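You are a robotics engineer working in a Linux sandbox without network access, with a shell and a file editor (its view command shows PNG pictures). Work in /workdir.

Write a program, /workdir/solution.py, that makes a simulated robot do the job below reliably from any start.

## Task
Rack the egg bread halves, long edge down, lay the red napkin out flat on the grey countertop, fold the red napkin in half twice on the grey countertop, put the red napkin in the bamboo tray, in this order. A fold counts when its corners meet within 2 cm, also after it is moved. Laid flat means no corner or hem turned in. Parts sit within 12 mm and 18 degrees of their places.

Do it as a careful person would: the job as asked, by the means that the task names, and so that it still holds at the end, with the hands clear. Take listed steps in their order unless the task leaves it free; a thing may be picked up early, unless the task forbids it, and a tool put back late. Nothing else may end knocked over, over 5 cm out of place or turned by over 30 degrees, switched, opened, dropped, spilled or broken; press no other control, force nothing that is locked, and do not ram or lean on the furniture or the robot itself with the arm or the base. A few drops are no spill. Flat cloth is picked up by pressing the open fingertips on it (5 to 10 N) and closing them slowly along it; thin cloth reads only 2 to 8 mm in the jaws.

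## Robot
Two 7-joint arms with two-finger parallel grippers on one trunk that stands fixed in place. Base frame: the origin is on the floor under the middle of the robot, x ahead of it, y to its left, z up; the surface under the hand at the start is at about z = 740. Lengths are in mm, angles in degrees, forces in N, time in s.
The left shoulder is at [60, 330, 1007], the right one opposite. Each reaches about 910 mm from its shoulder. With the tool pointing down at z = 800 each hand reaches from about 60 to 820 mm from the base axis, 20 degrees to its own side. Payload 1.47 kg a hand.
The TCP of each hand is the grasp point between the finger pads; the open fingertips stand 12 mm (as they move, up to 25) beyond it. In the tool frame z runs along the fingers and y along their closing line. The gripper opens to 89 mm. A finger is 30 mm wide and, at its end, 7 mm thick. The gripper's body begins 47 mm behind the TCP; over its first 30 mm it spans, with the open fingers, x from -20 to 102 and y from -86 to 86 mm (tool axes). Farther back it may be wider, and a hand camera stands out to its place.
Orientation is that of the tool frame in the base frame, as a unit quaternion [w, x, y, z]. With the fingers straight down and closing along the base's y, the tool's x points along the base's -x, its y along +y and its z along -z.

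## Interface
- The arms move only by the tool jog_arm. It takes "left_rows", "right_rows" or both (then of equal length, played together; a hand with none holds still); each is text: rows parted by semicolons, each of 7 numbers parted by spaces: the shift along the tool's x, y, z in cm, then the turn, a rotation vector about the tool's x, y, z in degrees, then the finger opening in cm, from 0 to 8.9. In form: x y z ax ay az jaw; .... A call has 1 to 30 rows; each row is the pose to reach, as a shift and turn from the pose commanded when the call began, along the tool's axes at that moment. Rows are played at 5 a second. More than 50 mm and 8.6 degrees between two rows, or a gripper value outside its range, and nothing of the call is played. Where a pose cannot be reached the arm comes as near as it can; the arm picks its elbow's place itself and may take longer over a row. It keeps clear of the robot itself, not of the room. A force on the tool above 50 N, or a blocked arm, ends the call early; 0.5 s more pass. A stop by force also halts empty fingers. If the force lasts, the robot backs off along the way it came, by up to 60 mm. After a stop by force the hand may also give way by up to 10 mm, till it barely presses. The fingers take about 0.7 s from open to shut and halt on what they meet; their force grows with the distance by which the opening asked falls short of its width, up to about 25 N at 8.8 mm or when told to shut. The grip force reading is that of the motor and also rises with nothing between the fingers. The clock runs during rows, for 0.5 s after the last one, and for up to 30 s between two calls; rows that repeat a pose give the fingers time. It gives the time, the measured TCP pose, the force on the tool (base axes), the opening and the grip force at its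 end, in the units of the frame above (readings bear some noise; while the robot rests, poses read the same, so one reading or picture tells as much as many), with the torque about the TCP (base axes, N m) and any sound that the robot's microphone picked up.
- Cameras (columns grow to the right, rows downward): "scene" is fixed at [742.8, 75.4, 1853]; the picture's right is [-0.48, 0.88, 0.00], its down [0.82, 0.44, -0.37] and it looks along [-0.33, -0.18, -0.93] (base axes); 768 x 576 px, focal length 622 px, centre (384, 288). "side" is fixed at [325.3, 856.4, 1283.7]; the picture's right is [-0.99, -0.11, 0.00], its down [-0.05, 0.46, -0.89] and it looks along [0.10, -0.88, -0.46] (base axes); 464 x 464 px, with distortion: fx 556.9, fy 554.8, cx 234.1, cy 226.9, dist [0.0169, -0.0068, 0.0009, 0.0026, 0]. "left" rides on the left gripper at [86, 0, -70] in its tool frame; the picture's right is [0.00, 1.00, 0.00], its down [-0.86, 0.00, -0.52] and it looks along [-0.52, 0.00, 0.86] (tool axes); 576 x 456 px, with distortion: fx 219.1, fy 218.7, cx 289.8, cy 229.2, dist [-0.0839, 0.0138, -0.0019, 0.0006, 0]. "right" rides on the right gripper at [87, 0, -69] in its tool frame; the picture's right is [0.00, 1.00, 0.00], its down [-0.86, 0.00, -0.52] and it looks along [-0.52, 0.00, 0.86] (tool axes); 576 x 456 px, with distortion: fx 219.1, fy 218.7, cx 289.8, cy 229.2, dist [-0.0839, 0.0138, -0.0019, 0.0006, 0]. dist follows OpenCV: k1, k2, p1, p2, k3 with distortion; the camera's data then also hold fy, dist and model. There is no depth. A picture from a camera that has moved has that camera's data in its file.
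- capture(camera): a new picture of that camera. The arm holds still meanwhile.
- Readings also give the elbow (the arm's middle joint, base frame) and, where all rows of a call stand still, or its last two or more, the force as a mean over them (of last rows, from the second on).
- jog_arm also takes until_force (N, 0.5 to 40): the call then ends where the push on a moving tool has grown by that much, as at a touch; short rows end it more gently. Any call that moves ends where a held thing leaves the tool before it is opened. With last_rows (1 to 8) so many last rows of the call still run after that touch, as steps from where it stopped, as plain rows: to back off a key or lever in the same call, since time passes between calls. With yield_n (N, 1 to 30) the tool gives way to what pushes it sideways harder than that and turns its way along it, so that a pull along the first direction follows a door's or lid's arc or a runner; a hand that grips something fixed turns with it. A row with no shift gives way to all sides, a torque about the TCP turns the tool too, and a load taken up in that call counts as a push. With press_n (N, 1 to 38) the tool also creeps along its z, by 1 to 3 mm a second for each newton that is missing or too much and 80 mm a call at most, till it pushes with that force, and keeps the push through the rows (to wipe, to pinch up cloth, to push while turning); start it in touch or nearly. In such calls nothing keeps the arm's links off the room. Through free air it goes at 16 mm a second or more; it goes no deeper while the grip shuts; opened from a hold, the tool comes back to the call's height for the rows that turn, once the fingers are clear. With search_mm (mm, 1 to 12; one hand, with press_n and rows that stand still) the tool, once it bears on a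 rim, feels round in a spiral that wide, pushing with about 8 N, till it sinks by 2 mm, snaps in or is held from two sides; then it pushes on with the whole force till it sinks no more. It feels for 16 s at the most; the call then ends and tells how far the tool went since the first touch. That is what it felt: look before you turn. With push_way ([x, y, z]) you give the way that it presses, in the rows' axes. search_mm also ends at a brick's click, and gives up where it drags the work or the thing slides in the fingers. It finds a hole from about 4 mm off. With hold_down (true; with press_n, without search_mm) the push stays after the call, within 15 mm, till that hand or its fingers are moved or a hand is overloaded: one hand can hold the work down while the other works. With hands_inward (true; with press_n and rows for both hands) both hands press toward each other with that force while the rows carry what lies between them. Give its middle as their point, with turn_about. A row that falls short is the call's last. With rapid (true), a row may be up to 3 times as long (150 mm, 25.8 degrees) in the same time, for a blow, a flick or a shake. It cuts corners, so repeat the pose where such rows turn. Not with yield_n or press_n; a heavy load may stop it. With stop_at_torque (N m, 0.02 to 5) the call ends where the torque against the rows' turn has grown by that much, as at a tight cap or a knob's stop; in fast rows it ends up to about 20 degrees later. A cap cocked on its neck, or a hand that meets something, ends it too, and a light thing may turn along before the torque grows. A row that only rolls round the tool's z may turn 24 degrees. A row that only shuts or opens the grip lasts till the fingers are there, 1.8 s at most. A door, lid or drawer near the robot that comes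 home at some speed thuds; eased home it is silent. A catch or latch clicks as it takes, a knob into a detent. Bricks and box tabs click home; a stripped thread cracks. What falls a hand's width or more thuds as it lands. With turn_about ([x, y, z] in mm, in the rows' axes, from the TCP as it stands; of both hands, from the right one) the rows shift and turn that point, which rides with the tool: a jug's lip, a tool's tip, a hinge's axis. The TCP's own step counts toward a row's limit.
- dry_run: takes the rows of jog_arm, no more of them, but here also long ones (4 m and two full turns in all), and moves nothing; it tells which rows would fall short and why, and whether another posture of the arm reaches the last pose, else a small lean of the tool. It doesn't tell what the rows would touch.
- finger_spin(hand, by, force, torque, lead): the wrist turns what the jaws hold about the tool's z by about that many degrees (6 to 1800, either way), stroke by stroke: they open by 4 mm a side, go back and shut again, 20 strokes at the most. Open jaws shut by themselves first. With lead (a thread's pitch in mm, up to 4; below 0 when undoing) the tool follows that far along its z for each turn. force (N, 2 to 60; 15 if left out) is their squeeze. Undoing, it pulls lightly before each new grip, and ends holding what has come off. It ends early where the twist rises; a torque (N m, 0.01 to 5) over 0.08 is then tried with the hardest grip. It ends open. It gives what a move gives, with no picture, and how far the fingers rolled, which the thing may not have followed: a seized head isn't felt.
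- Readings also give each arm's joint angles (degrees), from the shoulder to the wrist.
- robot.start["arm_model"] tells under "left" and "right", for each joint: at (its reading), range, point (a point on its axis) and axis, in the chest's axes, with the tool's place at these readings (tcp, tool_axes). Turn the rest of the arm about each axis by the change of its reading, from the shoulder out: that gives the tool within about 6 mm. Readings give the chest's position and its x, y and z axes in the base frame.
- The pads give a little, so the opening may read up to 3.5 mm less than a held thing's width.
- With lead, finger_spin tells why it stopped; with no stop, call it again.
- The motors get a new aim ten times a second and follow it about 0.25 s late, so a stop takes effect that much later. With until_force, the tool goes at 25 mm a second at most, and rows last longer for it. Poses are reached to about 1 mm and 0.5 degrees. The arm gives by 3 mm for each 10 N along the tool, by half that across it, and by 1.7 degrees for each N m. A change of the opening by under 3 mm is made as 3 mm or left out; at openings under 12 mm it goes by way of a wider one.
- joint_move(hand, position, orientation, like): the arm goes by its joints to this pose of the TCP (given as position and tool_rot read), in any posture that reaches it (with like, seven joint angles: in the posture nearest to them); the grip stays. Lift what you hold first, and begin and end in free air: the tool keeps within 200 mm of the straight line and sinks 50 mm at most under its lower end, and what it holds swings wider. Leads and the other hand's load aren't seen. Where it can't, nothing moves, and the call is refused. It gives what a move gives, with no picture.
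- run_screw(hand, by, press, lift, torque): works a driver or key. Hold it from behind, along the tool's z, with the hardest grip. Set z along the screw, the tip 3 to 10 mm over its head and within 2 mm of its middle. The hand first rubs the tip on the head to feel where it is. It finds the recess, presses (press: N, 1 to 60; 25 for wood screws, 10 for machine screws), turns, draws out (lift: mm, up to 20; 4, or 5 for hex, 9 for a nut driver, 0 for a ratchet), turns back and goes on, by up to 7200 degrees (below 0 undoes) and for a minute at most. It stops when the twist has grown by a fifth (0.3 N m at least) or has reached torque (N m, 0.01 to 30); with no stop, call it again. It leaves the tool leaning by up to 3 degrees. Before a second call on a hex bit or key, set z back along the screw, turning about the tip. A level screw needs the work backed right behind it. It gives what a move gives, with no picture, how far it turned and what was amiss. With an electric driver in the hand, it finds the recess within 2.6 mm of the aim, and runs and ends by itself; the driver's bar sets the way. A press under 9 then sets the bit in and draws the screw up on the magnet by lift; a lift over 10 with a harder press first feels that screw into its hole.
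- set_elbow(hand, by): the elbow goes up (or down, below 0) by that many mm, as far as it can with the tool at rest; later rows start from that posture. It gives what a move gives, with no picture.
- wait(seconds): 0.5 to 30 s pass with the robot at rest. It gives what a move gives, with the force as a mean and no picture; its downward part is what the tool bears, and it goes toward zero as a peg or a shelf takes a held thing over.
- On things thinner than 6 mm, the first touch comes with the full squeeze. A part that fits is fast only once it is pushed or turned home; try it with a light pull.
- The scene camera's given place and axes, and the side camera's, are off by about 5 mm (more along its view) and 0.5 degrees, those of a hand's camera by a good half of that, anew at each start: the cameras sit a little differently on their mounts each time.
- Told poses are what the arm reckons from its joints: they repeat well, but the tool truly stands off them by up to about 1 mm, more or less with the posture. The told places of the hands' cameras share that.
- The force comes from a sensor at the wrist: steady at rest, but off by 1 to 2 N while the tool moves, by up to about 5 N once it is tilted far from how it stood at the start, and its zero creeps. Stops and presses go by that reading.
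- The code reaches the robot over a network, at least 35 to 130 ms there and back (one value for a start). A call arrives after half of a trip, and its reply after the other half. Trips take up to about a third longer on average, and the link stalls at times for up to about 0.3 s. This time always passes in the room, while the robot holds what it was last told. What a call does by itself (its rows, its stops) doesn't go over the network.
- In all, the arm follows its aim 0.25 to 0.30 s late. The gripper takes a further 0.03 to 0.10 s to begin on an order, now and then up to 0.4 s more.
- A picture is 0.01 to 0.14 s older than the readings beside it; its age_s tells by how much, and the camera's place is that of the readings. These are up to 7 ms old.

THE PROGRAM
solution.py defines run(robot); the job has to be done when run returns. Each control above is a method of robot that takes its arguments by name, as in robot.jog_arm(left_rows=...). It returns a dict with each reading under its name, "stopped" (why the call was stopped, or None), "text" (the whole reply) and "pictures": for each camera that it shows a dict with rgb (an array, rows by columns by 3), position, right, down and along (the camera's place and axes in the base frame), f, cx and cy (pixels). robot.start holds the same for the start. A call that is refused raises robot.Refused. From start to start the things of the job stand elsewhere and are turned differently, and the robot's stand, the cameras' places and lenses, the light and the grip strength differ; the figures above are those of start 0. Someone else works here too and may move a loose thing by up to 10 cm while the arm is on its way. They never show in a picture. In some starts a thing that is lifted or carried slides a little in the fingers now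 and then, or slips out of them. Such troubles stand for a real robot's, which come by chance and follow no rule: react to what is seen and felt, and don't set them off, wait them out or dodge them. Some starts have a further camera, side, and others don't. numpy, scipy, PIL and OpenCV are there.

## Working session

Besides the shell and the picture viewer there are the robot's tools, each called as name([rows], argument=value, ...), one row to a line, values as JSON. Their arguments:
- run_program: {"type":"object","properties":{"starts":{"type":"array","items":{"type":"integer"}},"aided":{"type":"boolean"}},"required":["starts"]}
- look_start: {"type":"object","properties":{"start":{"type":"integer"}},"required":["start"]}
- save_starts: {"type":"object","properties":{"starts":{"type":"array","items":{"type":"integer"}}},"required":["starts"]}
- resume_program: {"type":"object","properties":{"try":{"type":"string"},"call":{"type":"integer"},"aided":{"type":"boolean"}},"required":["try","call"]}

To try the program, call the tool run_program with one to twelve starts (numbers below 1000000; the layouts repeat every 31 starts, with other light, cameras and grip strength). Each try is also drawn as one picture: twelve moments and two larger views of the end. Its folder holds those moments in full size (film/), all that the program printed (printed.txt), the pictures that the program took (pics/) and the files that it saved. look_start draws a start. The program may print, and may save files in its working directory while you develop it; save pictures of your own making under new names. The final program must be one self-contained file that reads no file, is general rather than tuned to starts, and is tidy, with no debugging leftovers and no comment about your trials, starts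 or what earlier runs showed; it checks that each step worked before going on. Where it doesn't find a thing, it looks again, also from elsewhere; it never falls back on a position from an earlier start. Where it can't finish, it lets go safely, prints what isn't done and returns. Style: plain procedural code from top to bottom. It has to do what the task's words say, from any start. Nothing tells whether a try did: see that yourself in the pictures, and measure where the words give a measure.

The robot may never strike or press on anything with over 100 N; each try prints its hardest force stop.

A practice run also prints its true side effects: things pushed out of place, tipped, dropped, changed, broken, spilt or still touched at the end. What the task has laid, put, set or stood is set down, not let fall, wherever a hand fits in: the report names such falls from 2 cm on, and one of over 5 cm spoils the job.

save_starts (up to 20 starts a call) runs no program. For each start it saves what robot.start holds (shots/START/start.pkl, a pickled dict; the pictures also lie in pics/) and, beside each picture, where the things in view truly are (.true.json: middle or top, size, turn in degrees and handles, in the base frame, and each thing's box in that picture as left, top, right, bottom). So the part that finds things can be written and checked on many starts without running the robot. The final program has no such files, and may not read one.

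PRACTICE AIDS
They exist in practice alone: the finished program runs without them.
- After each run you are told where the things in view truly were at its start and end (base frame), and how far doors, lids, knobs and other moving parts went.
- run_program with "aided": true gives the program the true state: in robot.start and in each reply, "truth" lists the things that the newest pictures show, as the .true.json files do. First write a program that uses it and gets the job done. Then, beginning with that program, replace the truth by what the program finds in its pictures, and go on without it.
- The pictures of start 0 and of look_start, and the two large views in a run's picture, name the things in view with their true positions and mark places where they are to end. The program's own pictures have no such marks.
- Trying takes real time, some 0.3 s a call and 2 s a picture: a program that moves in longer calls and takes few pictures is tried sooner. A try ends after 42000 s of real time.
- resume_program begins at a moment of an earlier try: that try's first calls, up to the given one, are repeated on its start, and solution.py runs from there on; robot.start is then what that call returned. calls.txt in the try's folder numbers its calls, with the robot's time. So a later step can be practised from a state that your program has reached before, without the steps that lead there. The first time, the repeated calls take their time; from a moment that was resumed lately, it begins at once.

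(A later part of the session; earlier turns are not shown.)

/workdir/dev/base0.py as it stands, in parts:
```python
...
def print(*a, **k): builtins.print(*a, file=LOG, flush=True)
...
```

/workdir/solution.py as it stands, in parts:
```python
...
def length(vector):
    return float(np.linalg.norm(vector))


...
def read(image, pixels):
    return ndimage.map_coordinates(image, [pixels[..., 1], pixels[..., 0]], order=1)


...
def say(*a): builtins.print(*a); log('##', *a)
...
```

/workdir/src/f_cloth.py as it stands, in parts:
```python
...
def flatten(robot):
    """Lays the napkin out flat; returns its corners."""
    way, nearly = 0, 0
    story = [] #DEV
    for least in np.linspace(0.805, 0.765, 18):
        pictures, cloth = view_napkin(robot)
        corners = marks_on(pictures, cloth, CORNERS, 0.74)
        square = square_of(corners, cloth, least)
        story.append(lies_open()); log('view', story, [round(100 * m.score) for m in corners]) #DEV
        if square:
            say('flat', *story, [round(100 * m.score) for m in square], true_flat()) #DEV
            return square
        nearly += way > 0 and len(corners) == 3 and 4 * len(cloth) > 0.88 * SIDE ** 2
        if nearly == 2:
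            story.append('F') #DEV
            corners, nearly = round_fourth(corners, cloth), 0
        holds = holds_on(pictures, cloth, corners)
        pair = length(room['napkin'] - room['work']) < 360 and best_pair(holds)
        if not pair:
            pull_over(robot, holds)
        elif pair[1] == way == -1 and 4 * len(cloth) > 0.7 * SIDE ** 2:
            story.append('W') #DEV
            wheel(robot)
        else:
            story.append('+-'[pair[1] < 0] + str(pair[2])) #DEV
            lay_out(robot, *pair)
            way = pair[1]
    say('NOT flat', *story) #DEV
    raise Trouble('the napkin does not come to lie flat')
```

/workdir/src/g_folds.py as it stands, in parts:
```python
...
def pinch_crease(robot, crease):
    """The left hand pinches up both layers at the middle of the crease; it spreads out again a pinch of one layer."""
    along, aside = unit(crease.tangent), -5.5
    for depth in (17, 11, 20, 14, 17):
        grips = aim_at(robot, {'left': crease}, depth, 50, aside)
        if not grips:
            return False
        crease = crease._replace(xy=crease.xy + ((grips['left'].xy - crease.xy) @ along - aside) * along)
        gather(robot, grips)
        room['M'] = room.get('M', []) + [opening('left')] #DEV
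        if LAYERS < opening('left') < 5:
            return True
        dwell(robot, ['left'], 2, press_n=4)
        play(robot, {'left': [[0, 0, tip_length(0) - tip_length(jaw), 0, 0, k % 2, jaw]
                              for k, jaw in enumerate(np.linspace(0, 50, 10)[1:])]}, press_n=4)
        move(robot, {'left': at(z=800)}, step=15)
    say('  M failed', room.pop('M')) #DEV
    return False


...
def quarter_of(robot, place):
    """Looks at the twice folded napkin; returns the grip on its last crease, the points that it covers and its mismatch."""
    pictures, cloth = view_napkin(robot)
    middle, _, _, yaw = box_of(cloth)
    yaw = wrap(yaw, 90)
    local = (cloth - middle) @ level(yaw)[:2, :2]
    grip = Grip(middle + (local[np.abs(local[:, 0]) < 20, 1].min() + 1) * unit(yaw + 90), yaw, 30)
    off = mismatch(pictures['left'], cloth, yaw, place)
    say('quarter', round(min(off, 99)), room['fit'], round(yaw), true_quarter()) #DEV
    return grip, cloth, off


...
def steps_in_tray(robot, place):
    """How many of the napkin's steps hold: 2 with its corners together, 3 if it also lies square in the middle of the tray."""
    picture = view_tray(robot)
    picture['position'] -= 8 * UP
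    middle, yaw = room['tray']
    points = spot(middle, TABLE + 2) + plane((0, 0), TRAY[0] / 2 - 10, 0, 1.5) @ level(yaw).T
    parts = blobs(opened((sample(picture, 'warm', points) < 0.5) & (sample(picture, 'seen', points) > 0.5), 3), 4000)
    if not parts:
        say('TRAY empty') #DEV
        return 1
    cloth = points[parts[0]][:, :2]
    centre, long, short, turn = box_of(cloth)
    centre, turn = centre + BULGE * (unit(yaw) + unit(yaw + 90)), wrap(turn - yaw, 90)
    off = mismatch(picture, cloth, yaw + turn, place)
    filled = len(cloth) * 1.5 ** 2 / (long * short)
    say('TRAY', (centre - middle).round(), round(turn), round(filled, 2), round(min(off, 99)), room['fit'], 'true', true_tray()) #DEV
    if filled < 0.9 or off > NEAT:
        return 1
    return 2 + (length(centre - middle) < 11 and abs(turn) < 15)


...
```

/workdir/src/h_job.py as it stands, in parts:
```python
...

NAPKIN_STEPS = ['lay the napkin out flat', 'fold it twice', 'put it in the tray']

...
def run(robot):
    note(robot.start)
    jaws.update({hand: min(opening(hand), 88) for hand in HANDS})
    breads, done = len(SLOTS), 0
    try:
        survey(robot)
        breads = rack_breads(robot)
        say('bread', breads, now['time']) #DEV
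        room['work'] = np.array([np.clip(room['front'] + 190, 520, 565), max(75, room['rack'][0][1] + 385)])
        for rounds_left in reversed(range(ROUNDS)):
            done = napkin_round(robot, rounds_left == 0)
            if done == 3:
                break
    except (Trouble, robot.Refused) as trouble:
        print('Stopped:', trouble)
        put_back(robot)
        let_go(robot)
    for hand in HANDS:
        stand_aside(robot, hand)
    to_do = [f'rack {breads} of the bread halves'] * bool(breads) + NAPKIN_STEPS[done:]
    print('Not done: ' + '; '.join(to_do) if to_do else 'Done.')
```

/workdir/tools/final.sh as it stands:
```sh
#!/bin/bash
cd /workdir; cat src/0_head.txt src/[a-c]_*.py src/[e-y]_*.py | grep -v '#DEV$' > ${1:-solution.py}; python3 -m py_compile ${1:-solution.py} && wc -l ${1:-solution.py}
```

```bash
cd /workdir && cat src/c_bread.py
```

```text
# ---------------------------------------------------------------- the bread
#
# A half that lies flat can only be taken across its width, and has to be held by its faces to go into a slot.
# So the right hand passes it to the left, which rolls it upright and gives it back.
# A half's axes are its length, width and thickness.

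PASS_TILT = 25
TO_LEFT = np.array([0, *unit(PASS_TILT)])
PASS_UP = np.array([0, *unit(PASS_TILT + 90)])
SOFT = 4


def spanned(lengthwise, widthwise):
    return np.stack([lengthwise, widthwise, np.cross(lengthwise, widthwise)], 1)


def passing_place():
    return np.array([430, max(room['wall'] + 440, -380), 880])


def held_as(middle, axes):
    """A thing's place and axes as the right tool sees them."""
    back = axes_of('right').T
    return back @ (middle - position('right')), back @ axes


def bringing(held, middle, axes):
    """The waypoint at which the right hand has what it holds at this place."""
    tool = axes @ held[1].T
    return pose(middle - tool @ held[0], tool)


def holds(hand, size):
    return abs(opening(hand) - size) < 4.5 and now[hand + '_grasp_force'] > 2.5


def grip(robot, hand, size):
    """Closes softly on bread of this size."""
    dwell(robot, [hand], 2, size - SOFT)
    return holds(hand, size)


def off_the_wall(point, yaw):
    """Of the two yaws with this closing line, one that suits the wrist and keeps the camera off the wall."""
    yaw = easy_yaw('right', point, yaw)
    return yaw + 180 if point[1] + 104 * unit(yaw)[1] - 22 * abs(unit(yaw)[0]) < room['wall'] + 15 else yaw


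def draw_nearer(robot, middle):
    """Rests the fingertips on a half that is too far off to grip and slides it in."""
    way = outward('right', middle)
    out = spot(unit(way), 0)
    tip = spot(middle, TABLE + BREAD[2])
    axes = frame(way, reach_lean('right', tip, 10))
    start = tip + 15 * axes[:, 0] - tip_length(24) * axes[:, 2]
    pull = length(middle - shoulder('right')[:2]) - 690
    move(robot, {'right': [pose(start - 30 * out + 60 * UP, axes, 24), pose(start + 15 * UP)]})
    move(robot, {'right': pose(start - 8 * UP)}, step=2, until_force=1.5)
    down = (axes_of('right').T @ -UP).tolist()
    move(robot, {'right': pose(position('right') - pull * out)}, step=10, press_n=3, push_way=down)
    move(robot, {'right': at(z=start[2] + 60)}, step=20)
    return middle - pull * unit(way)


def lay_flat(robot, middle, yaw):
    """Pushes a half that stands on edge or lies on something sideways, so that it comes to lie on the countertop."""
    way = unit(yaw + 90) if unit(yaw + 90)[1] < 0 else unit(yaw - 90)
    way = -way if middle[1] + 110 * way[1] < room['tray'][0][1] + 120 else way
    start = middle - 45 * way
    lean = reach_lean('right', spot(start, 800))
    repose(robot, 'right', at(start, 900, off_the_wall(start, yaw), lean))
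    move(robot, {'right': at(z=840, jaw=10)})
    move(robot, {'right': at(z=TABLE + 48)}, step=5, until_force=3)
    move(robot, {'right': [at(start + 85 * way), at(z=880)]}, step=12)


def pick_bread(robot, middle, yaw):
    """Takes the half near this place across its width and lifts it; returns how it is held, or None."""
    for _ in range(5):
        yaw = off_the_wall(middle, yaw)
        leans = leans_to_reach('right', spot(middle, TABLE + 8), yaw, 48, 6)
        axes = frame(yaw, sum(leans) if leans else reach_lean('right', spot(middle, TABLE + 40)))
        tip = spot(middle - 6 * unit(yaw), TABLE + 2.5 + 15 * abs(axes[2, 0]) + 28 * abs(axes[2, 1]))
        down = tip - tip_length(BREAD[1]) * axes[:, 2]
        above = down - 75 * axes[:, 2]
        if length(position('right') - above) > 90:
            repose(robot, 'right', pose(spot(above - 20 * axes[:, 2], 890), axes))
        move(robot, {'right': pose(above, axes, 64)}, hold=1)
        found = loose(flat_breads(look(robot, 'right'), middle, 190))
        if not found:
            return None
        seen, heads = min(found, key=lambda bread: length(bread[0] - middle))
        shift, turn = seen - middle, wrap(heads - yaw, 180)
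        middle, yaw = seen, yaw + turn
        room['breads'] = [bread for bread in room['breads'] if length(bread[0] - middle) > 30]
        if length(shift) > 20 or abs(turn) > 12:
            continue
        if not leans:
            middle = draw_nearer(robot, middle)
            continue
        axes = level(turn) @ axes
        down = tip + spot(shift, 0) - tip_length(BREAD[1]) * axes[:, 2]
        move(robot, {'right': pose(down - 22 * axes[:, 2], axes)}, step=30)
        move(robot, {'right': pose(down)}, step=4, until_force=5)
        short = position('right')[2] - down[2]
        if short < 9 and grip(robot, 'right', BREAD[1]):
            held = held_as(spot(middle, TABLE + short + BREAD[2] / 2), level(yaw))
            move(robot, {'right': pose(spot(down - 30 * axes[:, 2], 885))}, step=30)
            if holds('right', BREAD[1]):
                return held
        say('  pick', round(short), opening('right')) #DEV
        dwell(robot, ['right'], 2, 64)
        move(robot, {'right': pose(above)})
        if short >= 9:
            lay_flat(robot, middle, yaw)
    return None


def left_beside(gap, yaw=KEEP, jaw=KEEP):
    """The left hand's waypoint on the line along which it takes a half by its end."""
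    point = passing_place() + TO_LEFT * (BREAD[0] / 2 - 22 + tip_length(BREAD[2]) + gap)
    return at(point, point[2], yaw, (0, 90 - PASS_TILT), jaw)


def pass_to_left(robot, held, axes, size):
    """The right hand, which grips this size, gives its half to the left."""
    roll = 0 if size == BREAD[1] else 90
    move(robot, {'left': left_beside(110, roll, 38)})
    if not (repose(robot, 'right', bringing(held, passing_place(), axes)) and holds('right', size)):
        return False
    move(robot, {'left': [left_beside(35), left_beside(15), left_beside(0)]})
    if not grip(robot, 'left', BREAD[2]):
        dwell(robot, ['left'], 2, 38)
        move(robot, {'left': left_beside(110)})
        return False
    dwell(robot, ['right'], 2, size + 15)
    move(robot, {'right': pose(position('right') - 55 * axes_of('right')[:, 2])}, step=30)
    return holds('left', BREAD[2])


def take_upright(robot, tilt):
    """The right hand takes the half from the left by its faces, leaning back from its camera by tilt."""
    side = -1 if tilt < 0 else 1
    axes = frame(90 * side, (0, -PASS_TILT - abs(tilt)))
    for depth in np.array([13, 19]) - 5 * math.sin(math.radians(abs(tilt))):
        point = passing_place() + PASS_UP * (BREAD[1] / 2 - depth) - tip_length(BREAD[2]) * axes[:, 2]
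        move(robot, {'left': left_beside(0, 90), 'right': pose(point - 45 * axes[:, 2], axes, 38)})
        if not holds('left', BREAD[2]):
            return None
        if move(robot, {'right': pose(point)}, step=20) and grip(robot, 'right', BREAD[2]):
            held = held_as(passing_place(), spanned(side * TO_LEFT, PASS_UP))
            dwell(robot, ['left'], 2, 38)
            move(robot, {'left': left_beside(60)})
            return held if holds('right', BREAD[2]) else None
        dwell(robot, ['right'], 2, 38)
    move(robot, {'right': pose(point - 60 * axes[:, 2])})
    return None


def put_back(robot):
    """Sets any half that a hand still holds down on the countertop, and leaves both hands open and clear."""
    for hand in ('right', 'left'):
        if now[hand + '_grasp_force'] > 2.5 and opening(hand) > 12:
            if hand == 'left':
                stand_aside(robot, 'right')
            place = passing_place()[:2] + (0, -110 if hand == 'right' else -40)
            move(robot, {hand: at(place, 860, 0 if hand == 'left' else KEEP, (0, 45 if hand == 'left' else 0))})
            move(robot, {hand: at(z=TABLE + 20)}, step=5, until_force=4)
            dwell(robot, [hand], 3, opening(hand) + 20)
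            move(robot, {hand: pose(position(hand) - 90 * axes_of(hand)[:, 2])}, step=25)
    move(robot, {'right': at(z=max(position('right')[2], 890))})


def seat_of(slot):
    """Where the middle of a half that stands in this slot is."""
    middle, yaw = room['rack']
    return spot(middle + unit(yaw + 90) * SLOTS[slot], TABLE + PLATE[2] + BREAD[1] / 2 + 1)


def track_rack(picture):
    """Renews the rack's place from a near picture; returns how far that shifted it, or None if it is not seen."""
    middle, yaw = room['rack']
    found = rack_in(picture, room['rack'])
    if not found:
        return None
    room['rack'] = found[0], yaw + wrap(found[1] - yaw, 180)
    return length(found[0] - middle) + abs(room['rack'][1] - yaw)


def inspect_rack(robot):
    """Looks at the rack from near by, till it is where it was thought to be."""
    for _ in range(4):
        middle, yaw = room['rack']
        way = outward('right', middle)
        point = spot(middle - 15 * unit(way), 900)
        repose(robot, 'right', at(point, point[2], way, reach_lean('right', point)))
        dwell(robot, ['right'], 1, 88)
        if track_rack(look(robot, 'right')) is None:
            found = search(robot, rack_in)
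            if not found:
                break
            room['rack'] = found[0], yaw + wrap(found[1] - yaw, 180)
        elif length(room['rack'][0] - middle) < 30:
            return
    raise Trouble('the rack was not found')


def way_into(slot):
    """The tool's yaw for this slot, its lean back from the camera, and its lean across the slot."""
    seat = seat_of(slot)
    yaw = off_the_wall(seat, room['rack'][1])
    leans = leans_to_reach('right', seat + 40 * UP, yaw, 48, 16)
    if not leans:
        raise Trouble('the rack is out of reach')
    return yaw, -leans[0] @ unit(yaw), leans[1]


def let_stand(robot, slot, axes):
    """Lets go of a half in its slot, looks at it, and shifts it along the slot if it is off."""
    for _ in range(3):
        down = position('right')
        dwell(robot, ['right'], 2, BREAD[2] + 7)
        move(robot, {'right': pose(down + 50 * axes[:, 1] - 25 * axes_of('right')[:, 2])}, step=20, hold=1)
        picture = look(robot, 'right')
        track_rack(picture)
        off = slot_offset(picture, seat_of(slot)) * spot(unit(room['rack'][1]), 0)
        (say if length(off) > 7 else log)('  seen', round(off[:2] @ unit(room['rack'][1])), 'true', *true_slot(slot)) #DEV
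        if length(off) < 8:
            return
        move(robot, {'right': pose(down + 20 * axes[:, 1])}, step=25)
        move(robot, {'right': pose(down - 2 * UP)}, step=3, until_force=3)
        if grip(robot, 'right', BREAD[2]):
            move(robot, {'right': [pose(down + 6 * UP), pose(down + 6 * UP - off)]}, step=6)
            move(robot, {'right': pose(down - off - 2 * UP)}, step=2.5, until_force=3)
    dwell(robot, ['right'], 2, BREAD[2] + 7)
    move(robot, {'right': pose(position('right') + 70 * axes[:, 1])}, step=20)


def stand_in(robot, held, tilt, slot):
    """Lowers the held half into a slot and lets go; False if it is still held or was lost."""
    sideways = [0, 3, -3]
    for _ in range(6):
        yaw, needed, across = way_into(slot)
        if abs(needed) > 8 and abs(needed) - tilt * np.sign(needed) > 8:
            return False
        axes = Rotation.from_rotvec([-across[1], across[0], 0], degrees=True).as_matrix() @ spanned(spot(unit(yaw), 0), UP)
        over = seat_of(slot) + 60 * axes[:, 1] - 12 * np.sign(tilt) * axes[:, 0]
        if length(position('right') - over) > 110:
            repose(robot, 'right', bringing(held, over + 30 * UP - tilt * axes[:, 0], axes))
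        move(robot, {'right': bringing(held, over, axes)}, step=30, hold=1)
        shift = track_rack(look(robot, 'right')) if holds('right', BREAD[2]) else None
        if shift is None:
            return False
        if shift > 12:
            continue
        axes = level(wrap(room['rack'][1] - yaw, 180)) @ axes
        seat = seat_of(slot) - 8 * spot(axes[:, 1], 0) + 1.5 * UP + sideways.pop(0) * axes[:, 2]
        move(robot, {'right': bringing(held, seat + 52 * axes[:, 1], axes)}, step=25)
        move(robot, {'right': [bringing(held, seat + height * axes[:, 1], axes) for height in (*range(48, 15, -4), *np.arange(15, -1, -2.5))]},
             until_force=3)
        short = (position('right') + axes_of('right') @ held[0] - seat)[2]
        if short > 5: say('  in', slot, 'short', round(short), 'tilt', round(tilt), round(length(across))) #DEV
        if short < 17:
            let_stand(robot, slot, axes)
            return True
        if not sideways:
            break
    move(robot, {'right': bringing(held, over, axes)}, step=25)
    return False


def rack_one(robot, held, free):
    """Turns the half in the right hand upright and stands it in one of the free slots."""
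    axes, size = spanned(TO_LEFT, np.cross(PASS_UP, TO_LEFT)), BREAD[1]
    for attempt in range(3):
        if not pass_to_left(robot, held, axes, size):
            break
        if attempt:
            move(robot, {'right': at(z=position('right')[2] + 30)})
            inspect_rack(robot)
            free.append(free.pop(0))
            repose(robot, 'right', at(passing_place()[:2] - (0, 70), 980, 90, (0, -PASS_TILT)))
        tilt = way_into(free[0])[1]
        held = take_upright(robot, tilt)
        if held and stand_in(robot, held, tilt, free[0]):
            return free.pop(0)
        if not (held and holds('right', BREAD[2])):
            break
        axes, size = spanned((-1 if tilt < 0 else 1) * TO_LEFT, PASS_UP), BREAD[2]
    say('  lost', attempt, opening('right'), opening('left'), str(now['stopped'])[:40]) #DEV
    put_back(robot)


def rack_breads(robot):
    """Stands every bread half in the rack; returns how many slots stay free."""
    waiting = left_beside(190, 0, 38)
    repose(robot, 'left', waiting)
    inspect_rack(robot)
    free, failures = list(range(len(SLOTS))), 0
    for _ in range(4 * len(SLOTS)):
        if not free:
            break
        room['breads'] = room['breads'] or (failures < 2 and search(robot, breads_in)) or []
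        if not room['breads']:
            strays = search(robot, strays_in)
            if not strays:
                break
            lay_flat(robot, *strays[0])
            room['breads'], failures = strays[:1], 0
        room['breads'].sort(key=lambda bread: length(bread[0] - shoulder('right')[:2]))
        if length(position('left') - waiting[:3]) > 200:
            repose(robot, 'left', waiting)
        move(robot, {'left': waiting})
        held = pick_bread(robot, *room['breads'].pop(0))
        failures = 0 if held else failures + 1
        if held:
            rack_one(robot, held, free)
        else: say('  no pick') #DEV
    return len(free)
```

```bash
cd /workdir && cp -r src src_039 && python3 - <<'E'
import re
def sub(f, a, b):
    s = open(f).read(); assert s.count(a) == 1, (f, a, s.count(a)); open(f, 'w').write(s.replace(a, b))
sub('src/f_cloth.py', 'np.linspace(0.805, 0.765, 18)', 'np.linspace(0.805, 0.755, 30)')
sub('src/g_folds.py', 'for depth in (17, 11, 20, 14, 17):', 'for depth in (17, 11, 20):')
sub('src/g_folds.py', """    say('quarter', round""", """    print(f'Mismatch of the corners on the countertop: {off:.0f} mm')
    say('quarter', round""")
sub('src/g_folds.py', """    say('TRAY', (centre""", """    print(f'Mismatch of the corners in the tray: {off:.0f} mm; off its middle: {length(centre - middle):.0f} mm')
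    say('TRAY', (centre""")
sub('src/h_job.py', """            if done == 3:
                break
""", """            if done == 3:
                break
            print('This round did not', NAPKIN_STEPS[done])
""")
sub('src/h_job.py', """        print('Stopped:', trouble)
""", """        print('Stopped:', trouble)
        done = 0
""")
sub('src/h_job.py', "NAPKIN_STEPS = ['lay the napkin out flat', 'fold it twice', 'put it in the tray']", "NAPKIN_STEPS = ['lay the napkin out flat', 'fold the napkin twice', 'put the napkin in the tray']")
E
tools/final.sh && python3 tools/chk.py; grep -n "say(\|log(\|#DEV\|room\['M'\]\|room\['fit'\]\|room\['hang'\]\|truth" solution.py; tail -32 solution.py; cp solution.py final_040.py
```

```text
1622 solution.py
353:    picture.update(hue=np.log(rgb[..., :2] / rgb[..., 1:]), light=np.log(rgb.max(-1)), seen=np.ones_like(rgb[..., 0]))
374:                   tone=np.log1p(10 * ramp(red + yellow / 2, 0, 1.2)) / math.log(11) * ramp(2 * red + 0.2 - yellow, 0, 0.1))
898:    return (np.log1p(np.interp(pale, [0, 1, 2], [8.8, 2.6, 1.1]) * ramp(depth, -2.6, 2.6)) / math.log(11)).astype(np.float32)
    corners = flatten(robot)
    for _ in range(2 if fold_once(robot, corners) else 0):
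        crease = crease_of(robot, corners)
        if not crease:
            break
        if fold_again(robot, crease):
            return move_to_tray(robot, corners[2].place, last)
    return 1


def run(robot):
    note(robot.start)
    jaws.update({hand: min(opening(hand), 88) for hand in HANDS})
    breads, done = len(SLOTS), 0
    try:
        survey(robot)
        breads = rack_breads(robot)
        room['work'] = np.array([np.clip(room['front'] + 190, 520, 565), max(75, room['rack'][0][1] + 385)])
        for rounds_left in reversed(range(ROUNDS)):
            done = napkin_round(robot, rounds_left == 0)
            if done == 3:
                break
            print('This round did not', NAPKIN_STEPS[done])
    except (Trouble, robot.Refused) as trouble:
        print('Stopped:', trouble)
        done = 0
        put_back(robot)
        let_go(robot)
    for hand in HANDS:
        stand_aside(robot, hand)
    to_do = [f'rack {breads} of the bread halves'] * bool(breads) + NAPKIN_STEPS[done:]
    print('Not done: ' + '; '.join(to_do) if to_do else 'Done.')
```

run_program(starts=[400,401,402,403,404,405,406,407,408,409,410,411], aided=false)

```text
start 400: the program ran to its end; ended at 424 s after 229 calls; force stops 0; side effects: none; picture: runs/040_start400/film.png
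truly, at the start (base frame, mm): toast rack middle [694.0, -360.0, 761.0], turned 96.0 degrees; egg bread half middle [287.0, -148.0, 748.0], turned -109.0 degrees; egg bread half middle [387.0, -265.0, 748.0], turned -91.0 degrees; egg bread half middle [456.0, -265.0, 748.0], turned -88.0 degrees; egg bread half middle [558.0, -253.0, 748.0], turned -13.0 degrees; red napkin middle [535.0, -54.0, 755.0], its own corners [[492.0, -104.0, 741.0], [422.0, -74.0, 769.0], [491.0, 81.0, 741.0], [664.0, -87.0, 741.0]], 36% lying open; grey countertop top [548.0, 153.0, 740.0], turned 90.0 degrees; napkin tray top [363.0, -463.0, 745.0], turned -93.0 degrees; bamboo tray middle [363.0, -463.0, 755.0], turned -93.0 degrees
truly, at the end (base frame, mm): toast rack middle [694.0, -360.0, 761.0], turned 96.0 degrees; egg bread half middle [655.0, -365.0, 771.0], turned 96.0 degrees; egg bread half middle [681.0, -360.0, 771.0], turned 95.0 degrees; egg bread half middle [706.0, -359.0, 771.0], turned 97.0 degrees; egg bread half middle [734.0, -356.0, 771.0], turned -83.0 degrees; red napkin middle [364.0, -461.0, 747.0], its own corners [[445.0, -382.0, 747.0], [446.0, -383.0, 748.0], [446.0, -383.0, 749.0], [441.0, -385.0, 746.0]], 25% lying open; grey countertop top [548.0, 153.0, 740.0], turned 90.0 degrees; napkin tray top [363.0, -463.0, 745.0], turned -93.0 degrees; bamboo tray middle [363.0, -463.0, 755.0], turned -93.0 degrees
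Mismatch of the corners on the countertop: 10 mm
Mismatch of the corners in the tray: 3 mm; off its middle: 3 mm
Done.

start 401: the program ran to its end; ended at 561 s after 289 calls; force stops 0; side effects: none; picture: runs/040_start401/film.png
truly, at the start (base frame, mm): toast rack middle [740.0, -370.0, 761.0], turned -101.0 degrees; egg bread half middle [432.0, -150.0, 748.0], turned -111.0 degrees; egg bread half middle [524.0, -170.0, 748.0], turned -98.0 degrees; egg bread half middle [623.0, -180.0, 748.0], turned -78.0 degrees; egg bread half middle [868.0, -88.0, 748.0], turned -31.0 degrees; red napkin middle [600.0, 34.0, 756.0], its own corners [[563.0, 2.0, 740.0], [502.0, 58.0, 752.0], [596.0, 180.0, 741.0], [695.0, -21.0, 741.0]], 31% lying open; grey countertop top [698.0, 203.0, 740.0], turned 90.0 degrees; napkin tray top [501.0, -404.0, 745.0], turned -88.0 degrees; bamboo tray middle [501.0, -404.0, 755.0], turned -88.0 degrees
truly, at the end (base frame, mm): toast rack middle [740.0, -370.0, 761.0], turned -101.0 degrees; egg bread half middle [701.0, -361.0, 771.0], turned -102.0 degrees; egg bread half middle [729.0, -369.0, 771.0], turned -101.0 degrees; egg bread half middle [752.0, -374.0, 771.0], turned -101.0 degrees; egg bread half middle [780.0, -378.0, 771.0], turned 79.0 degrees; red napkin middle [500.0, -405.0, 748.0], its own corners [[577.0, -325.0, 749.0], [574.0, -324.0, 746.0], [576.0, -322.0, 747.0], [574.0, -321.0, 749.0]], 26% lying open; grey countertop top [698.0, 203.0, 740.0], turned 90.0 degrees; napkin tray top [501.0, -404.0, 745.0], turned -88.0 degrees; bamboo tray middle [501.0, -404.0, 755.0], turned -88.0 degrees
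Mismatch of the corners on the countertop: 10 mm
Mismatch of the corners in the tray: 4 mm; off its middle: 5 mm
Done.

start 402: the program ran to its end; ended at 1511 s after 763 calls; force stops 0; side effects: none; picture: runs/040_start402/film.png
truly, at the start (base frame, mm): toast rack middle [656.0, -513.0, 761.0], turned -163.0 degrees; egg bread half middle [542.0, -268.0, 748.0], turned 69.0 degrees; egg bread half middle [379.0, -277.0, 748.0], turned -163.0 degrees; egg bread half middle [762.0, -348.0, 748.0], turned -113.0 degrees; egg bread half middle [771.0, -153.0, 748.0], turned -53.0 degrees; red napkin middle [567.0, 18.0, 755.0], its own corners [[544.0, -32.0, 741.0], [471.0, 5.0, 743.0], [544.0, 157.0, 741.0], [692.0, -24.0, 741.0]], 37% lying open; grey countertop top [648.0, 153.0, 740.0], turned 90.0 degrees; napkin tray top [438.0, -467.0, 745.0], turned -90.0 degrees; bamboo tray middle [438.0, -467.0, 755.0], turned -90.0 degrees
truly, at the end (base frame, mm): toast rack middle [656.0, -512.0, 761.0], turned -162.0 degrees; egg bread half middle [651.0, -501.0, 771.0], turned 17.0 degrees; egg bread half middle [641.0, -476.0, 771.0], turned -162.0 degrees; egg bread half middle [661.0, -527.0, 771.0], turned 18.0 degrees; egg bread half middle [672.0, -548.0, 771.0], turned -159.0 degrees; red napkin middle [440.0, -467.0, 748.0], its own corners [[521.0, -387.0, 746.0], [520.0, -391.0, 746.0], [517.0, -384.0, 750.0], [516.0, -384.0, 748.0]], 26% lying open; grey countertop top [648.0, 153.0, 740.0], turned 90.0 degrees; napkin tray top [438.0, -467.0, 745.0], turned -90.0 degrees; bamboo tray middle [438.0, -467.0, 755.0], turned -90.0 degrees
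Mismatch of the corners on the countertop: 17 mm
This round did not fold the napkin twice
Mismatch of the corners on the countertop: 26 mm
This round did not fold the napkin twice
Mismatch of the corners on the countertop: 11 mm
Mismatch of the corners in the tray: 7 mm; off its middle: 5 mm
Done.

start 403: the program ran to its end; ended at 799 s after 438 calls; force stops 0; side effects: none; picture: runs/040_start403/film.png
truly, at the start (base frame, mm): toast rack middle [685.0, -398.0, 761.0], turned -78.0 degrees; egg bread half middle [324.0, -199.0, 748.0], turned 51.0 degrees; egg bread half middle [438.0, -300.0, 748.0], turned 13.0 degrees; egg bread half middle [690.0, -153.0, 748.0], turned -110.0 degrees; egg bread half middle [582.0, -242.0, 748.0], turned -88.0 degrees; red napkin middle [486.0, -54.0, 755.0], its own corners [[443.0, -83.0, 741.0], [381.0, -41.0, 755.0], [501.0, 114.0, 741.0], [588.0, -142.0, 741.0]], 37% lying open; grey countertop top [548.0, 153.0, 740.0], turned 90.0 degrees; napkin tray top [336.0, -463.0, 745.0], turned -91.0 degrees; bamboo tray middle [336.0, -463.0, 755.0], turned -91.0 degrees
truly, at the end (base frame, mm): toast rack middle [685.0, -398.0, 761.0], turned -78.0 degrees; egg bread half middle [647.0, -402.0, 771.0], turned -78.0 degrees; egg bread half middle [674.0, -396.0, 771.0], turned -78.0 degrees; egg bread half middle [724.0, -391.0, 771.0], turned 103.0 degrees; egg bread half middle [698.0, -395.0, 771.0], turned 102.0 degrees; red napkin middle [337.0, -462.0, 748.0], its own corners [[415.0, -384.0, 747.0], [415.0, -383.0, 746.0], [420.0, -381.0, 748.0], [414.0, -385.0, 748.0]], 27% lying open; grey countertop top [548.0, 153.0, 740.0], turned 90.0 degrees; napkin tray top [336.0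, -463.0, 745.0], turned -91.0 degrees; bamboo tray middle [336.0, -463.0, 755.0], turned -91.0 degrees
Mismatch of the corners on the countertop: 33 mm
This round did not fold the napkin twice
Mismatch of the corners on the countertop: 6 mm
Mismatch of the corners in the tray: 4 mm; off its middle: 2 mm
Not done: rack 1 of the bread halves

start 404: the program ran to its end; ended at 1582 s after 791 calls; force stops 0; side effects: none; picture: runs/040_start404/film.png
truly, at the start (base frame, mm): toast rack middle [621.0, -436.0, 761.0], turned 73.0 degrees; egg bread half middle [324.0, -228.0, 748.0], turned 98.0 degrees; egg bread half middle [420.0, -214.0, 748.0], turned -92.0 degrees; egg bread half middle [563.0, -163.0, 748.0], turned -90.0 degrees; egg bread half middle [652.0, -292.0, 748.0], turned -59.0 degrees; red napkin middle [562.0, 29.0, 755.0], its own corners [[536.0, -14.0, 741.0], [471.0, -16.0, 756.0], [493.0, 132.0, 741.0], [649.0, 20.0, 741.0]], 32% lying open; grey countertop top [598.0, 203.0, 740.0], turned 90.0 degrees; napkin tray top [400.0, -410.0, 745.0], turned -90.0 degrees; bamboo tray middle [400.0, -410.0, 755.0], turned -90.0 degrees
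truly, at the end (base frame, mm): toast rack middle [621.0, -436.0, 761.0], turned 73.0 degrees; egg bread half middle [583.0, -423.0, 771.0], turned 73.0 degrees; egg bread half middle [610.0, -433.0, 771.0], turned -107.0 degrees; egg bread half middle [634.0, -439.0, 771.0], turned -107.0 degrees; egg bread half middle [658.0, -446.0, 771.0], turned 73.0 degrees; red napkin middle [404.0, -409.0, 748.0], its own corners [[482.0, -331.0, 747.0], [478.0, -332.0, 746.0], [482.0, -333.0, 746.0], [483.0, -330.0, 754.0]], 25% lying open; grey countertop top [598.0, 203.0, 740.0], turned 90.0 degrees; napkin tray top [400.0, -410.0, 745.0], turned -90.0 degrees; bamboo tray middle [400.0, -410.0, 755.0], turned -90.0 degrees
Mismatch of the corners on the countertop: 10 mm
Mismatch of the corners on the countertop: 11 mm
Mismatch of the corners on the countertop: 9 mm
Mismatch of the corners on the countertop: 9 mm
This round did not put the napkin in the tray
Mismatch of the corners on the countertop: 12 mm
Mismatch of the corners in the tray: 4 mm; off its middle: 6 mm
Done.

start 405: the program ran to its end; ended at 478 s after 261 calls; force stops 0; side effects: none; picture: runs/040_start405/film.png
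truly, at the start (base frame, mm): toast rack middle [723.0, -414.0, 761.0], turned 27.0 degrees; egg bread half middle [360.0, -208.0, 748.0], turned 59.0 degrees; egg bread half middle [456.0, -247.0, 748.0], turned 84.0 degrees; egg bread half middle [708.0, -230.0, 748.0], turned -76.0 degrees; egg bread half middle [554.0, -209.0, 748.0], turned 19.0 degrees; red napkin middle [571.0, -47.0, 754.0], its own corners [[523.0, -76.0, 740.0], [475.0, -7.0, 741.0], [631.0, 27.0, 747.0], [643.0, -168.0, 741.0]], 36% lying open; grey countertop top [648.0, 153.0, 740.0], turned 90.0 degrees; napkin tray top [496.0, -434.0, 745.0], turned -86.0 degrees; bamboo tray middle [496.0, -434.0, 755.0], turned -86.0 degrees
truly, at the end (base frame, mm): toast rack middle [722.0, -412.0, 761.0], turned 26.0 degrees; egg bread half middle [703.0, -380.0, 771.0], turned 26.0 degrees; egg bread half middle [716.0, -400.0, 771.0], turned 26.0 degrees; egg bread half middle [740.0, -444.0, 771.0], turned 27.0 degrees; egg bread half middle [729.0, -425.0, 771.0], turned 26.0 degrees; red napkin middle [497.0, -433.0, 747.0], its own corners [[569.0, -356.0, 746.0], [569.0, -346.0, 747.0], [577.0, -347.0, 747.0], [574.0, -356.0, 755.0]], 27% lying open; grey countertop top [648.0, 153.0, 740.0], turned 90.0 degrees; napkin tray top [496.0, -434.0, 745.0], turned -86.0 degrees; bamboo tray middle [496.0, -434.0, 755.0], turned -86.0 degrees
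Mismatch of the corners on the countertop: 13 mm
Mismatch of the corners in the tray: 11 mm; off its middle: 4 mm
Done.

start 406: the program ran to its end; ended at 3593 s after 1888 calls; force stops 0; side effects: none; picture: runs/040_start406/film.png
truly, at the start (base frame, mm): toast rack middle [643.0, -430.0, 761.0], turned 127.0 degrees; egg bread half middle [313.0, -189.0, 748.0], turned -99.0 degrees; egg bread half middle [408.0, -181.0, 748.0], turned -85.0 degrees; egg bread half middle [527.0, -209.0, 748.0], turned -68.0 degrees; egg bread half middle [773.0, -177.0, 748.0], turned -26.0 degrees; red napkin middle [534.0, -13.0, 755.0], its own corners [[507.0, -57.0, 741.0], [440.0, -12.0, 755.0], [468.0, 52.0, 741.0], [662.0, -64.0, 741.0]], 30% lying open; grey countertop top [598.0, 203.0, 740.0], turned 90.0 degrees; napkin tray top [420.0, -406.0, 745.0], turned -88.0 degrees; bamboo tray middle [420.0, -406.0, 755.0], turned -88.0 degrees
truly, at the end (base frame, mm): toast rack middle [643.0, -430.0, 761.0], turned 127.0 degrees; egg bread half middle [611.0, -455.0, 771.0], turned -53.0 degrees; egg bread half middle [634.0, -436.0, 771.0], turned -53.0 degrees; egg bread half middle [655.0, -424.0, 771.0], turned 127.0 degrees; egg bread half middle [674.0, -407.0, 771.0], turned -54.0 degrees; red napkin middle [463.0, 76.0, 743.0], its own corners [[546.0, 236.0, 744.0], [540.0, 241.0, 743.0], [527.0, -90.0, 748.0], [526.0, -91.0, 748.0]], 49% lying open; grey countertop top [598.0, 203.0, 740.0], turned 90.0 degrees; napkin tray top [420.0, -406.0, 745.0], turned -88.0 degrees; bamboo tray middle [420.0, -406.0, 755.0], turned -88.0 degrees
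This round did not fold the napkin twice
Mismatch of the corners on the countertop: 14 mm
This round did not fold the napkin twice
This round did not fold the napkin twice
Mismatch of the corners on the countertop: 15 mm
This round did not fold the napkin twice
Mismatch of the corners on the countertop: 11 mm
Mismatch of the corners on the countertop: 10 mm
Mismatch of the corners on the countertop: 10 mm
Mismatch of the corners on the countertop: 13 mm
This round did not fold the napkin twice
Mismatch of the corners on the countertop: 15 mm
This round did not fold the napkin twice
Mismatch of the corners on the countertop: 15 mm
This round did not fold the napkin twice
This round did not fold the napkin twice
Not done: fold the napkin twice; put the napkin in the tray

start 407: the program ran to its end; ended at 567 s after 293 calls; force stops 0; side effects: none; picture: runs/040_start407/film.png
truly, at the start (base frame, mm): toast rack middle [690.0, -426.0, 761.0], turned -7.0 degrees; egg bread half middle [413.0, -158.0, 748.0], turned 2.0 degrees; egg bread half middle [326.0, -59.0, 748.0], turned 105.0 degrees; egg bread half middle [700.0, -228.0, 748.0], turned 6.0 degrees; egg bread half middle [559.0, -234.0, 748.0], turned 115.0 degrees; red napkin middle [524.0, 42.0, 755.0], its own corners [[500.0, -5.0, 741.0], [424.0, 37.0, 741.0], [461.0, 136.0, 741.0], [643.0, 17.0, 741.0]], 33% lying open; grey countertop top [598.0, 203.0, 740.0], turned 90.0 degrees; napkin tray top [438.0, -413.0, 745.0], turned -89.0 degrees; bamboo tray middle [438.0, -413.0, 755.0], turned -89.0 degrees
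truly, at the end (base frame, mm): toast rack middle [690.0, -425.0, 761.0], turned -8.0 degrees; egg bread half middle [692.0, -412.0, 771.0], turned -7.0 degrees; egg bread half middle [696.0, -386.0, 771.0], turned -8.0 degrees; egg bread half middle [685.0, -463.0, 771.0], turned -7.0 degrees; egg bread half middle [691.0, -438.0, 771.0], turned 172.0 degrees; red napkin middle [440.0, -413.0, 748.0], its own corners [[522.0, -331.0, 755.0], [513.0, -331.0, 746.0], [509.0, -333.0, 747.0], [517.0, -333.0, 753.0]], 26% lying open; grey countertop top [598.0, 203.0, 740.0], turned 90.0 degrees; napkin tray top [438.0, -413.0, 745.0], turned -89.0 degrees; bamboo tray middle [438.0, -413.0, 755.0], turned -89.0 degrees
Mismatch of the corners on the countertop: 10 mm
Mismatch of the corners in the tray: 3 mm; off its middle: 4 mm
Done.

start 408: the program ran to its end; ended at 730 s after 392 calls; force stops 0; side effects: none; picture: runs/040_start408/film.png
truly, at the start (base frame, mm): toast rack middle [616.0, -468.0, 761.0], turned 153.0 degrees; egg bread half middle [291.0, -273.0, 748.0], turned -6.0 degrees; egg bread half middle [304.0, -159.0, 748.0], turned -178.0 degrees; egg bread half middle [506.0, -291.0, 748.0], turned -176.0 degrees; egg bread half middle [687.0, -311.0, 748.0], turned 112.0 degrees; red napkin middle [478.0, -71.0, 757.0], its own corners [[436.0, -106.0, 741.0], [381.0, -45.0, 750.0], [435.0, 17.0, 741.0], [585.0, -148.0, 741.0]], 32% lying open; grey countertop top [548.0, 153.0, 740.0], turned 90.0 degrees; napkin tray top [369.0, -458.0, 745.0], turned -91.0 degrees; bamboo tray middle [369.0, -458.0, 755.0], turned -91.0 degrees
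truly, at the end (base frame, mm): toast rack middle [615.0, -469.0, 761.0], turned 153.0 degrees; egg bread half middle [600.0, -503.0, 771.0], turned 153.0 degrees; egg bread half middle [611.0, -481.0, 771.0], turned 153.0 degrees; egg bread half middle [622.0, -459.0, 771.0], turned 153.0 degrees; egg bread half middle [633.0, -434.0, 771.0], turned 153.0 degrees; red napkin middle [369.0, -456.0, 748.0], its own corners [[450.0, -376.0, 746.0], [446.0, -376.0, 746.0], [451.0, -381.0, 746.0], [447.0, -378.0, 750.0]], 26% lying open; grey countertop top [548.0, 153.0, 740.0], turned 90.0 degrees; napkin tray top [369.0, -458.0, 745.0], turned -91.0 degrees; bamboo tray middle [369.0, -458.0, 755.0], turned -91.0 degrees
Mismatch of the corners on the countertop: inf mm
This round did not fold the napkin twice
Mismatch of the corners on the countertop: 12 mm
Mismatch of the corners in the tray: 6 mm; off its middle: 4 mm
Done.

start 409: the program ran to its end; ended at 821 s after 453 calls; force stops 0; side effects: none; picture: runs/040_start409/film.png
truly, at the start (base frame, mm): toast rack middle [694.0, -312.0, 761.0], turned 120.0 degrees; egg bread half middle [295.0, -9.0, 748.0], turned 20.0 degrees; egg bread half middle [312.0, -163.0, 748.0], turned -110.0 degrees; egg bread half middle [406.0, -141.0, 748.0], turned 106.0 degrees; egg bread half middle [604.0, -139.0, 748.0], turned -81.0 degrees; red napkin middle [477.0, 77.0, 753.0], its own corners [[436.0, 42.0, 741.0], [382.0, 112.0, 741.0], [465.0, 225.0, 741.0], [607.0, -10.0, 741.0]], 38% lying open; grey countertop top [548.0, 253.0, 740.0], turned 90.0 degrees; napkin tray top [329.0, -362.0, 745.0], turned -88.0 degrees; bamboo tray middle [329.0, -362.0, 755.0], turned -88.0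 degrees
truly, at the end (base frame, mm): toast rack middle [693.0, -313.0, 761.0], turned 120.0 degrees; egg bread half middle [704.0, -301.0, 771.0], turned -60.0 degrees; egg bread half middle [661.0, -335.0, 771.0], turned 119.0 degrees; egg bread half middle [681.0, -322.0, 771.0], turned -60.0 degrees; egg bread half middle [727.0, -296.0, 771.0], turned 119.0 degrees; red napkin middle [330.0, -363.0, 748.0], its own corners [[407.0, -279.0, 755.0], [404.0, -280.0, 746.0], [404.0, -278.0, 747.0], [404.0, -278.0, 753.0]], 26% lying open; grey countertop top [548.0, 253.0, 740.0], turned 90.0 degrees; napkin tray top [329.0, -362.0, 745.0], turned -88.0 degrees; bamboo tray middle [329.0, -362.0, 755.0], turned -88.0 degrees
Mismatch of the corners on the countertop: 21 mm
This round did not fold the napkin twice
Mismatch of the corners on the countertop: 9 mm
Mismatch of the corners in the tray: 5 mm; off its middle: 5 mm
Not done: rack 1 of the bread halves

start 410: the program ran to its end; ended at 502 s after 269 calls; force stops 0; side effects: none; picture: runs/040_start410/film.png
truly, at the start (base frame, mm): toast rack middle [823.0, -427.0, 761.0], turned 41.0 degrees; egg bread half middle [359.0, -239.0, 748.0], turned -83.0 degrees; egg bread half middle [472.0, -265.0, 748.0], turned -86.0 degrees; egg bread half middle [754.0, -177.0, 748.0], turned 57.0 degrees; egg bread half middle [576.0, -264.0, 748.0], turned -101.0 degrees; red napkin middle [531.0, -44.0, 757.0], its own corners [[488.0, -86.0, 741.0], [437.0, 0.0, 755.0], [553.0, 21.0, 741.0], [614.0, -151.0, 741.0]], 33% lying open; grey countertop top [648.0, 153.0, 740.0], turned 90.0 degrees; napkin tray top [458.0, -453.0, 745.0], turned -90.0 degrees; bamboo tray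 middle [458.0, -453.0, 755.0], turned -90.0 degrees
truly, at the end (base frame, mm): toast rack middle [821.0, -426.0, 761.0], turned 40.0 degrees; egg bread half middle [797.0, -397.0, 771.0], turned -140.0 degrees; egg bread half middle [812.0, -419.0, 771.0], turned -140.0 degrees; egg bread half middle [844.0, -460.0, 771.0], turned 40.0 degrees; egg bread half middle [831.0, -437.0, 771.0], turned -140.0 degrees; red napkin middle [461.0, -451.0, 747.0], its own corners [[545.0, -377.0, 746.0], [537.0, -369.0, 747.0], [540.0, -369.0, 748.0], [539.0, -369.0, 749.0]], 27% lying open; grey countertop top [648.0, 153.0, 740.0], turned 90.0 degrees; napkin tray top [458.0, -453.0, 745.0], turned -90.0 degrees; bamboo tray middle [458.0, -453.0, 755.0], turned -90.0 degrees
Mismatch of the corners on the countertop: 7 mm
Mismatch of the corners in the tray: 6 mm; off its middle: 4 mm
Done.

start 411: the program ran to its end; ended at 809 s after 438 calls; force stops 0; side effects: none; picture: runs/040_start411/film.png
truly, at the start (base frame, mm): toast rack middle [612.0, -381.0, 761.0], turned -178.0 degrees; egg bread half middle [331.0, -206.0, 748.0], turned 166.0 degrees; egg bread half middle [459.0, -200.0, 748.0], turned -136.0 degrees; egg bread half middle [738.0, -155.0, 748.0], turned 156.0 degrees; egg bread half middle [580.0, -207.0, 748.0], turned 5.0 degrees; red napkin middle [557.0, 8.0, 757.0], its own corners [[520.0, -33.0, 740.0], [456.0, 17.0, 741.0], [509.0, 130.0, 741.0], [670.0, -21.0, 741.0]], 30% lying open; grey countertop top [598.0, 203.0, 740.0], turned 90.0 degrees; napkin tray top [397.0, -398.0, 745.0], turned -94.0 degrees; bamboo tray middle [397.0, -398.0, 755.0], turned -94.0 degrees
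truly, at the end (base frame, mm): toast rack middle [612.0, -381.0, 761.0], turned -178.0 degrees; egg bread half middle [610.0, -342.0, 771.0], turned -178.0 degrees; egg bread half middle [610.0, -370.0, 771.0], turned -178.0 degrees; egg bread half middle [614.0, -421.0, 771.0], turned -177.0 degrees; egg bread half middle [613.0, -395.0, 771.0], turned 3.0 degrees; red napkin middle [400.0, -398.0, 748.0], its own corners [[484.0, -321.0, 750.0], [478.0, -320.0, 746.0], [480.0, -320.0, 747.0], [482.0, -320.0, 747.0]], 26% lying open; grey countertop top [598.0, 203.0, 740.0], turned 90.0 degrees; napkin tray top [397.0, -398.0, 745.0], turned -94.0 degrees; bamboo tray middle [397.0, -398.0, 755.0], turned -94.0 degrees
Mismatch of the corners on the countertop: 16 mm
This round did not fold the napkin twice
Mismatch of the corners on the countertop: 6 mm
Mismatch of the corners in the tray: 5 mm; off its middle: 4 mm
Done.
```

```bash
cd /workdir && cmp solution.py final_040.py && ls runs/040_start403 && head -c 1500 runs/040_start403/calls.txt && ls runs/040_start403/pics | head -60 | tr '\n' ' '
```

```text
calls.txt
film
film.png
pics
printed.txt
solution.py
1 7.6 s joint_move
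2 11.4 s joint_move
3 12.3 s jog_arm
4 12.4 s capture
5 14.3 s jog_arm
6 16.4 s joint_move
7 17.7 s jog_arm
8 17.8 s capture
9 19.1 s jog_arm
10 20.9 s jog_arm
11 22.2 s jog_arm
12 23.6 s jog_arm
13 24.7 s jog_arm
14 26.9 s joint_move
15 28.4 s jog_arm
16 29.7 s jog_arm
17 30.9 s jog_arm
18 32.0 s jog_arm
19 35.0 s jog_arm
20 36.3 s jog_arm
21 37.6 s jog_arm
22 38.8 s jog_arm
23 40.0 s jog_arm
24 44.1 s joint_move
25 45.1 s jog_arm
26 45.2 s capture
27 46.4 s jog_arm
28 50.4 s jog_arm
29 51.6 s jog_arm
30 53.2 s jog_arm
31 53.3 s capture
32 56.7 s jog_arm
33 59.0 s joint_move
34 60.3 s jog_arm
35 60.4 s capture
36 61.6 s jog_arm
37 63.5 s jog_arm
38 64.7 s jog_arm
39 66.2 s jog_arm
40 67.2 s jog_arm
41 68.3 s jog_arm
42 68.4 s capture
43 69.9 s jog_arm
44 70.0 s capture
45 71.2 s jog_arm
46 73.1 s jog_arm
47 74.7 s jog_arm
48 76.3 s jog_arm
49 77.6 s jog_arm
50 78.5 s jog_arm
51 79.5 s jog_arm
52 79.6 s capture
53 81.6 s jog_arm
54 81.7 s capture
55 83.1 s jog_arm
56 84.9 s jog_arm
57 86.7 s jog_arm
58 88.2 s jog_arm
59 89.2 s jog_arm
60 91.1 s joint_move
61 92.5 s jog_arm
62 93.8 s jog_arm
63 95.5 s jog_arm
64 96.5 s jog_arm
65 100.2 s jog_arm
66 101.4 s jog_arm
67 102.9 s jog_arm
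68 104.1 s jog_arm
69 105.2 s jog_arm
70 109.2 s joint_move
71 110.4 s jog_arm
72 111.4 s jog_arm
73 114.4 s jog_arm
74 118.2 s joint_move
75 119.5 s jog_arm
76 119.6 s capture
77 120.9 s jog_arm
78 122.7 s jog_arm
79 124.0 s jog_arm
80 125.6 s jog_arm
81 127.5 s jog_arm
82 129.0000_left.json 000_left.png 000_right.json 000_right.png 000_scene.json 000_scene.png 000_side.json 000_side.png 005_right.json 005_right.png 010_right.json 010_right.png 033_right.json 033_right.png 039_right.json 039_right.png 044_right.json 044_right.png 052_right.json 052_right.png 055_right.json 055_right.png 064_right.json 064_right.png 067_right.json 067_right.png 094_right.json 094_right.png 116_right.json 116_right.png 120_right.json 120_right.png 124_right.json 124_right.png 140_right.json 140_right.png 150_right.json 150_right.png 156_right.json 156_right.png 161_right.json 161_right.png 181_right.json 181_right.png 186_right.json 186_right.png 187_scene.json 187_scene.png 192_right.json 192_right.png 195_right.json 195_right.png 197_right.json 197_right.png 199_right.json 199_right.png 202_scene.json 202_scene.png 203_scene.json 203_scene.png 
```

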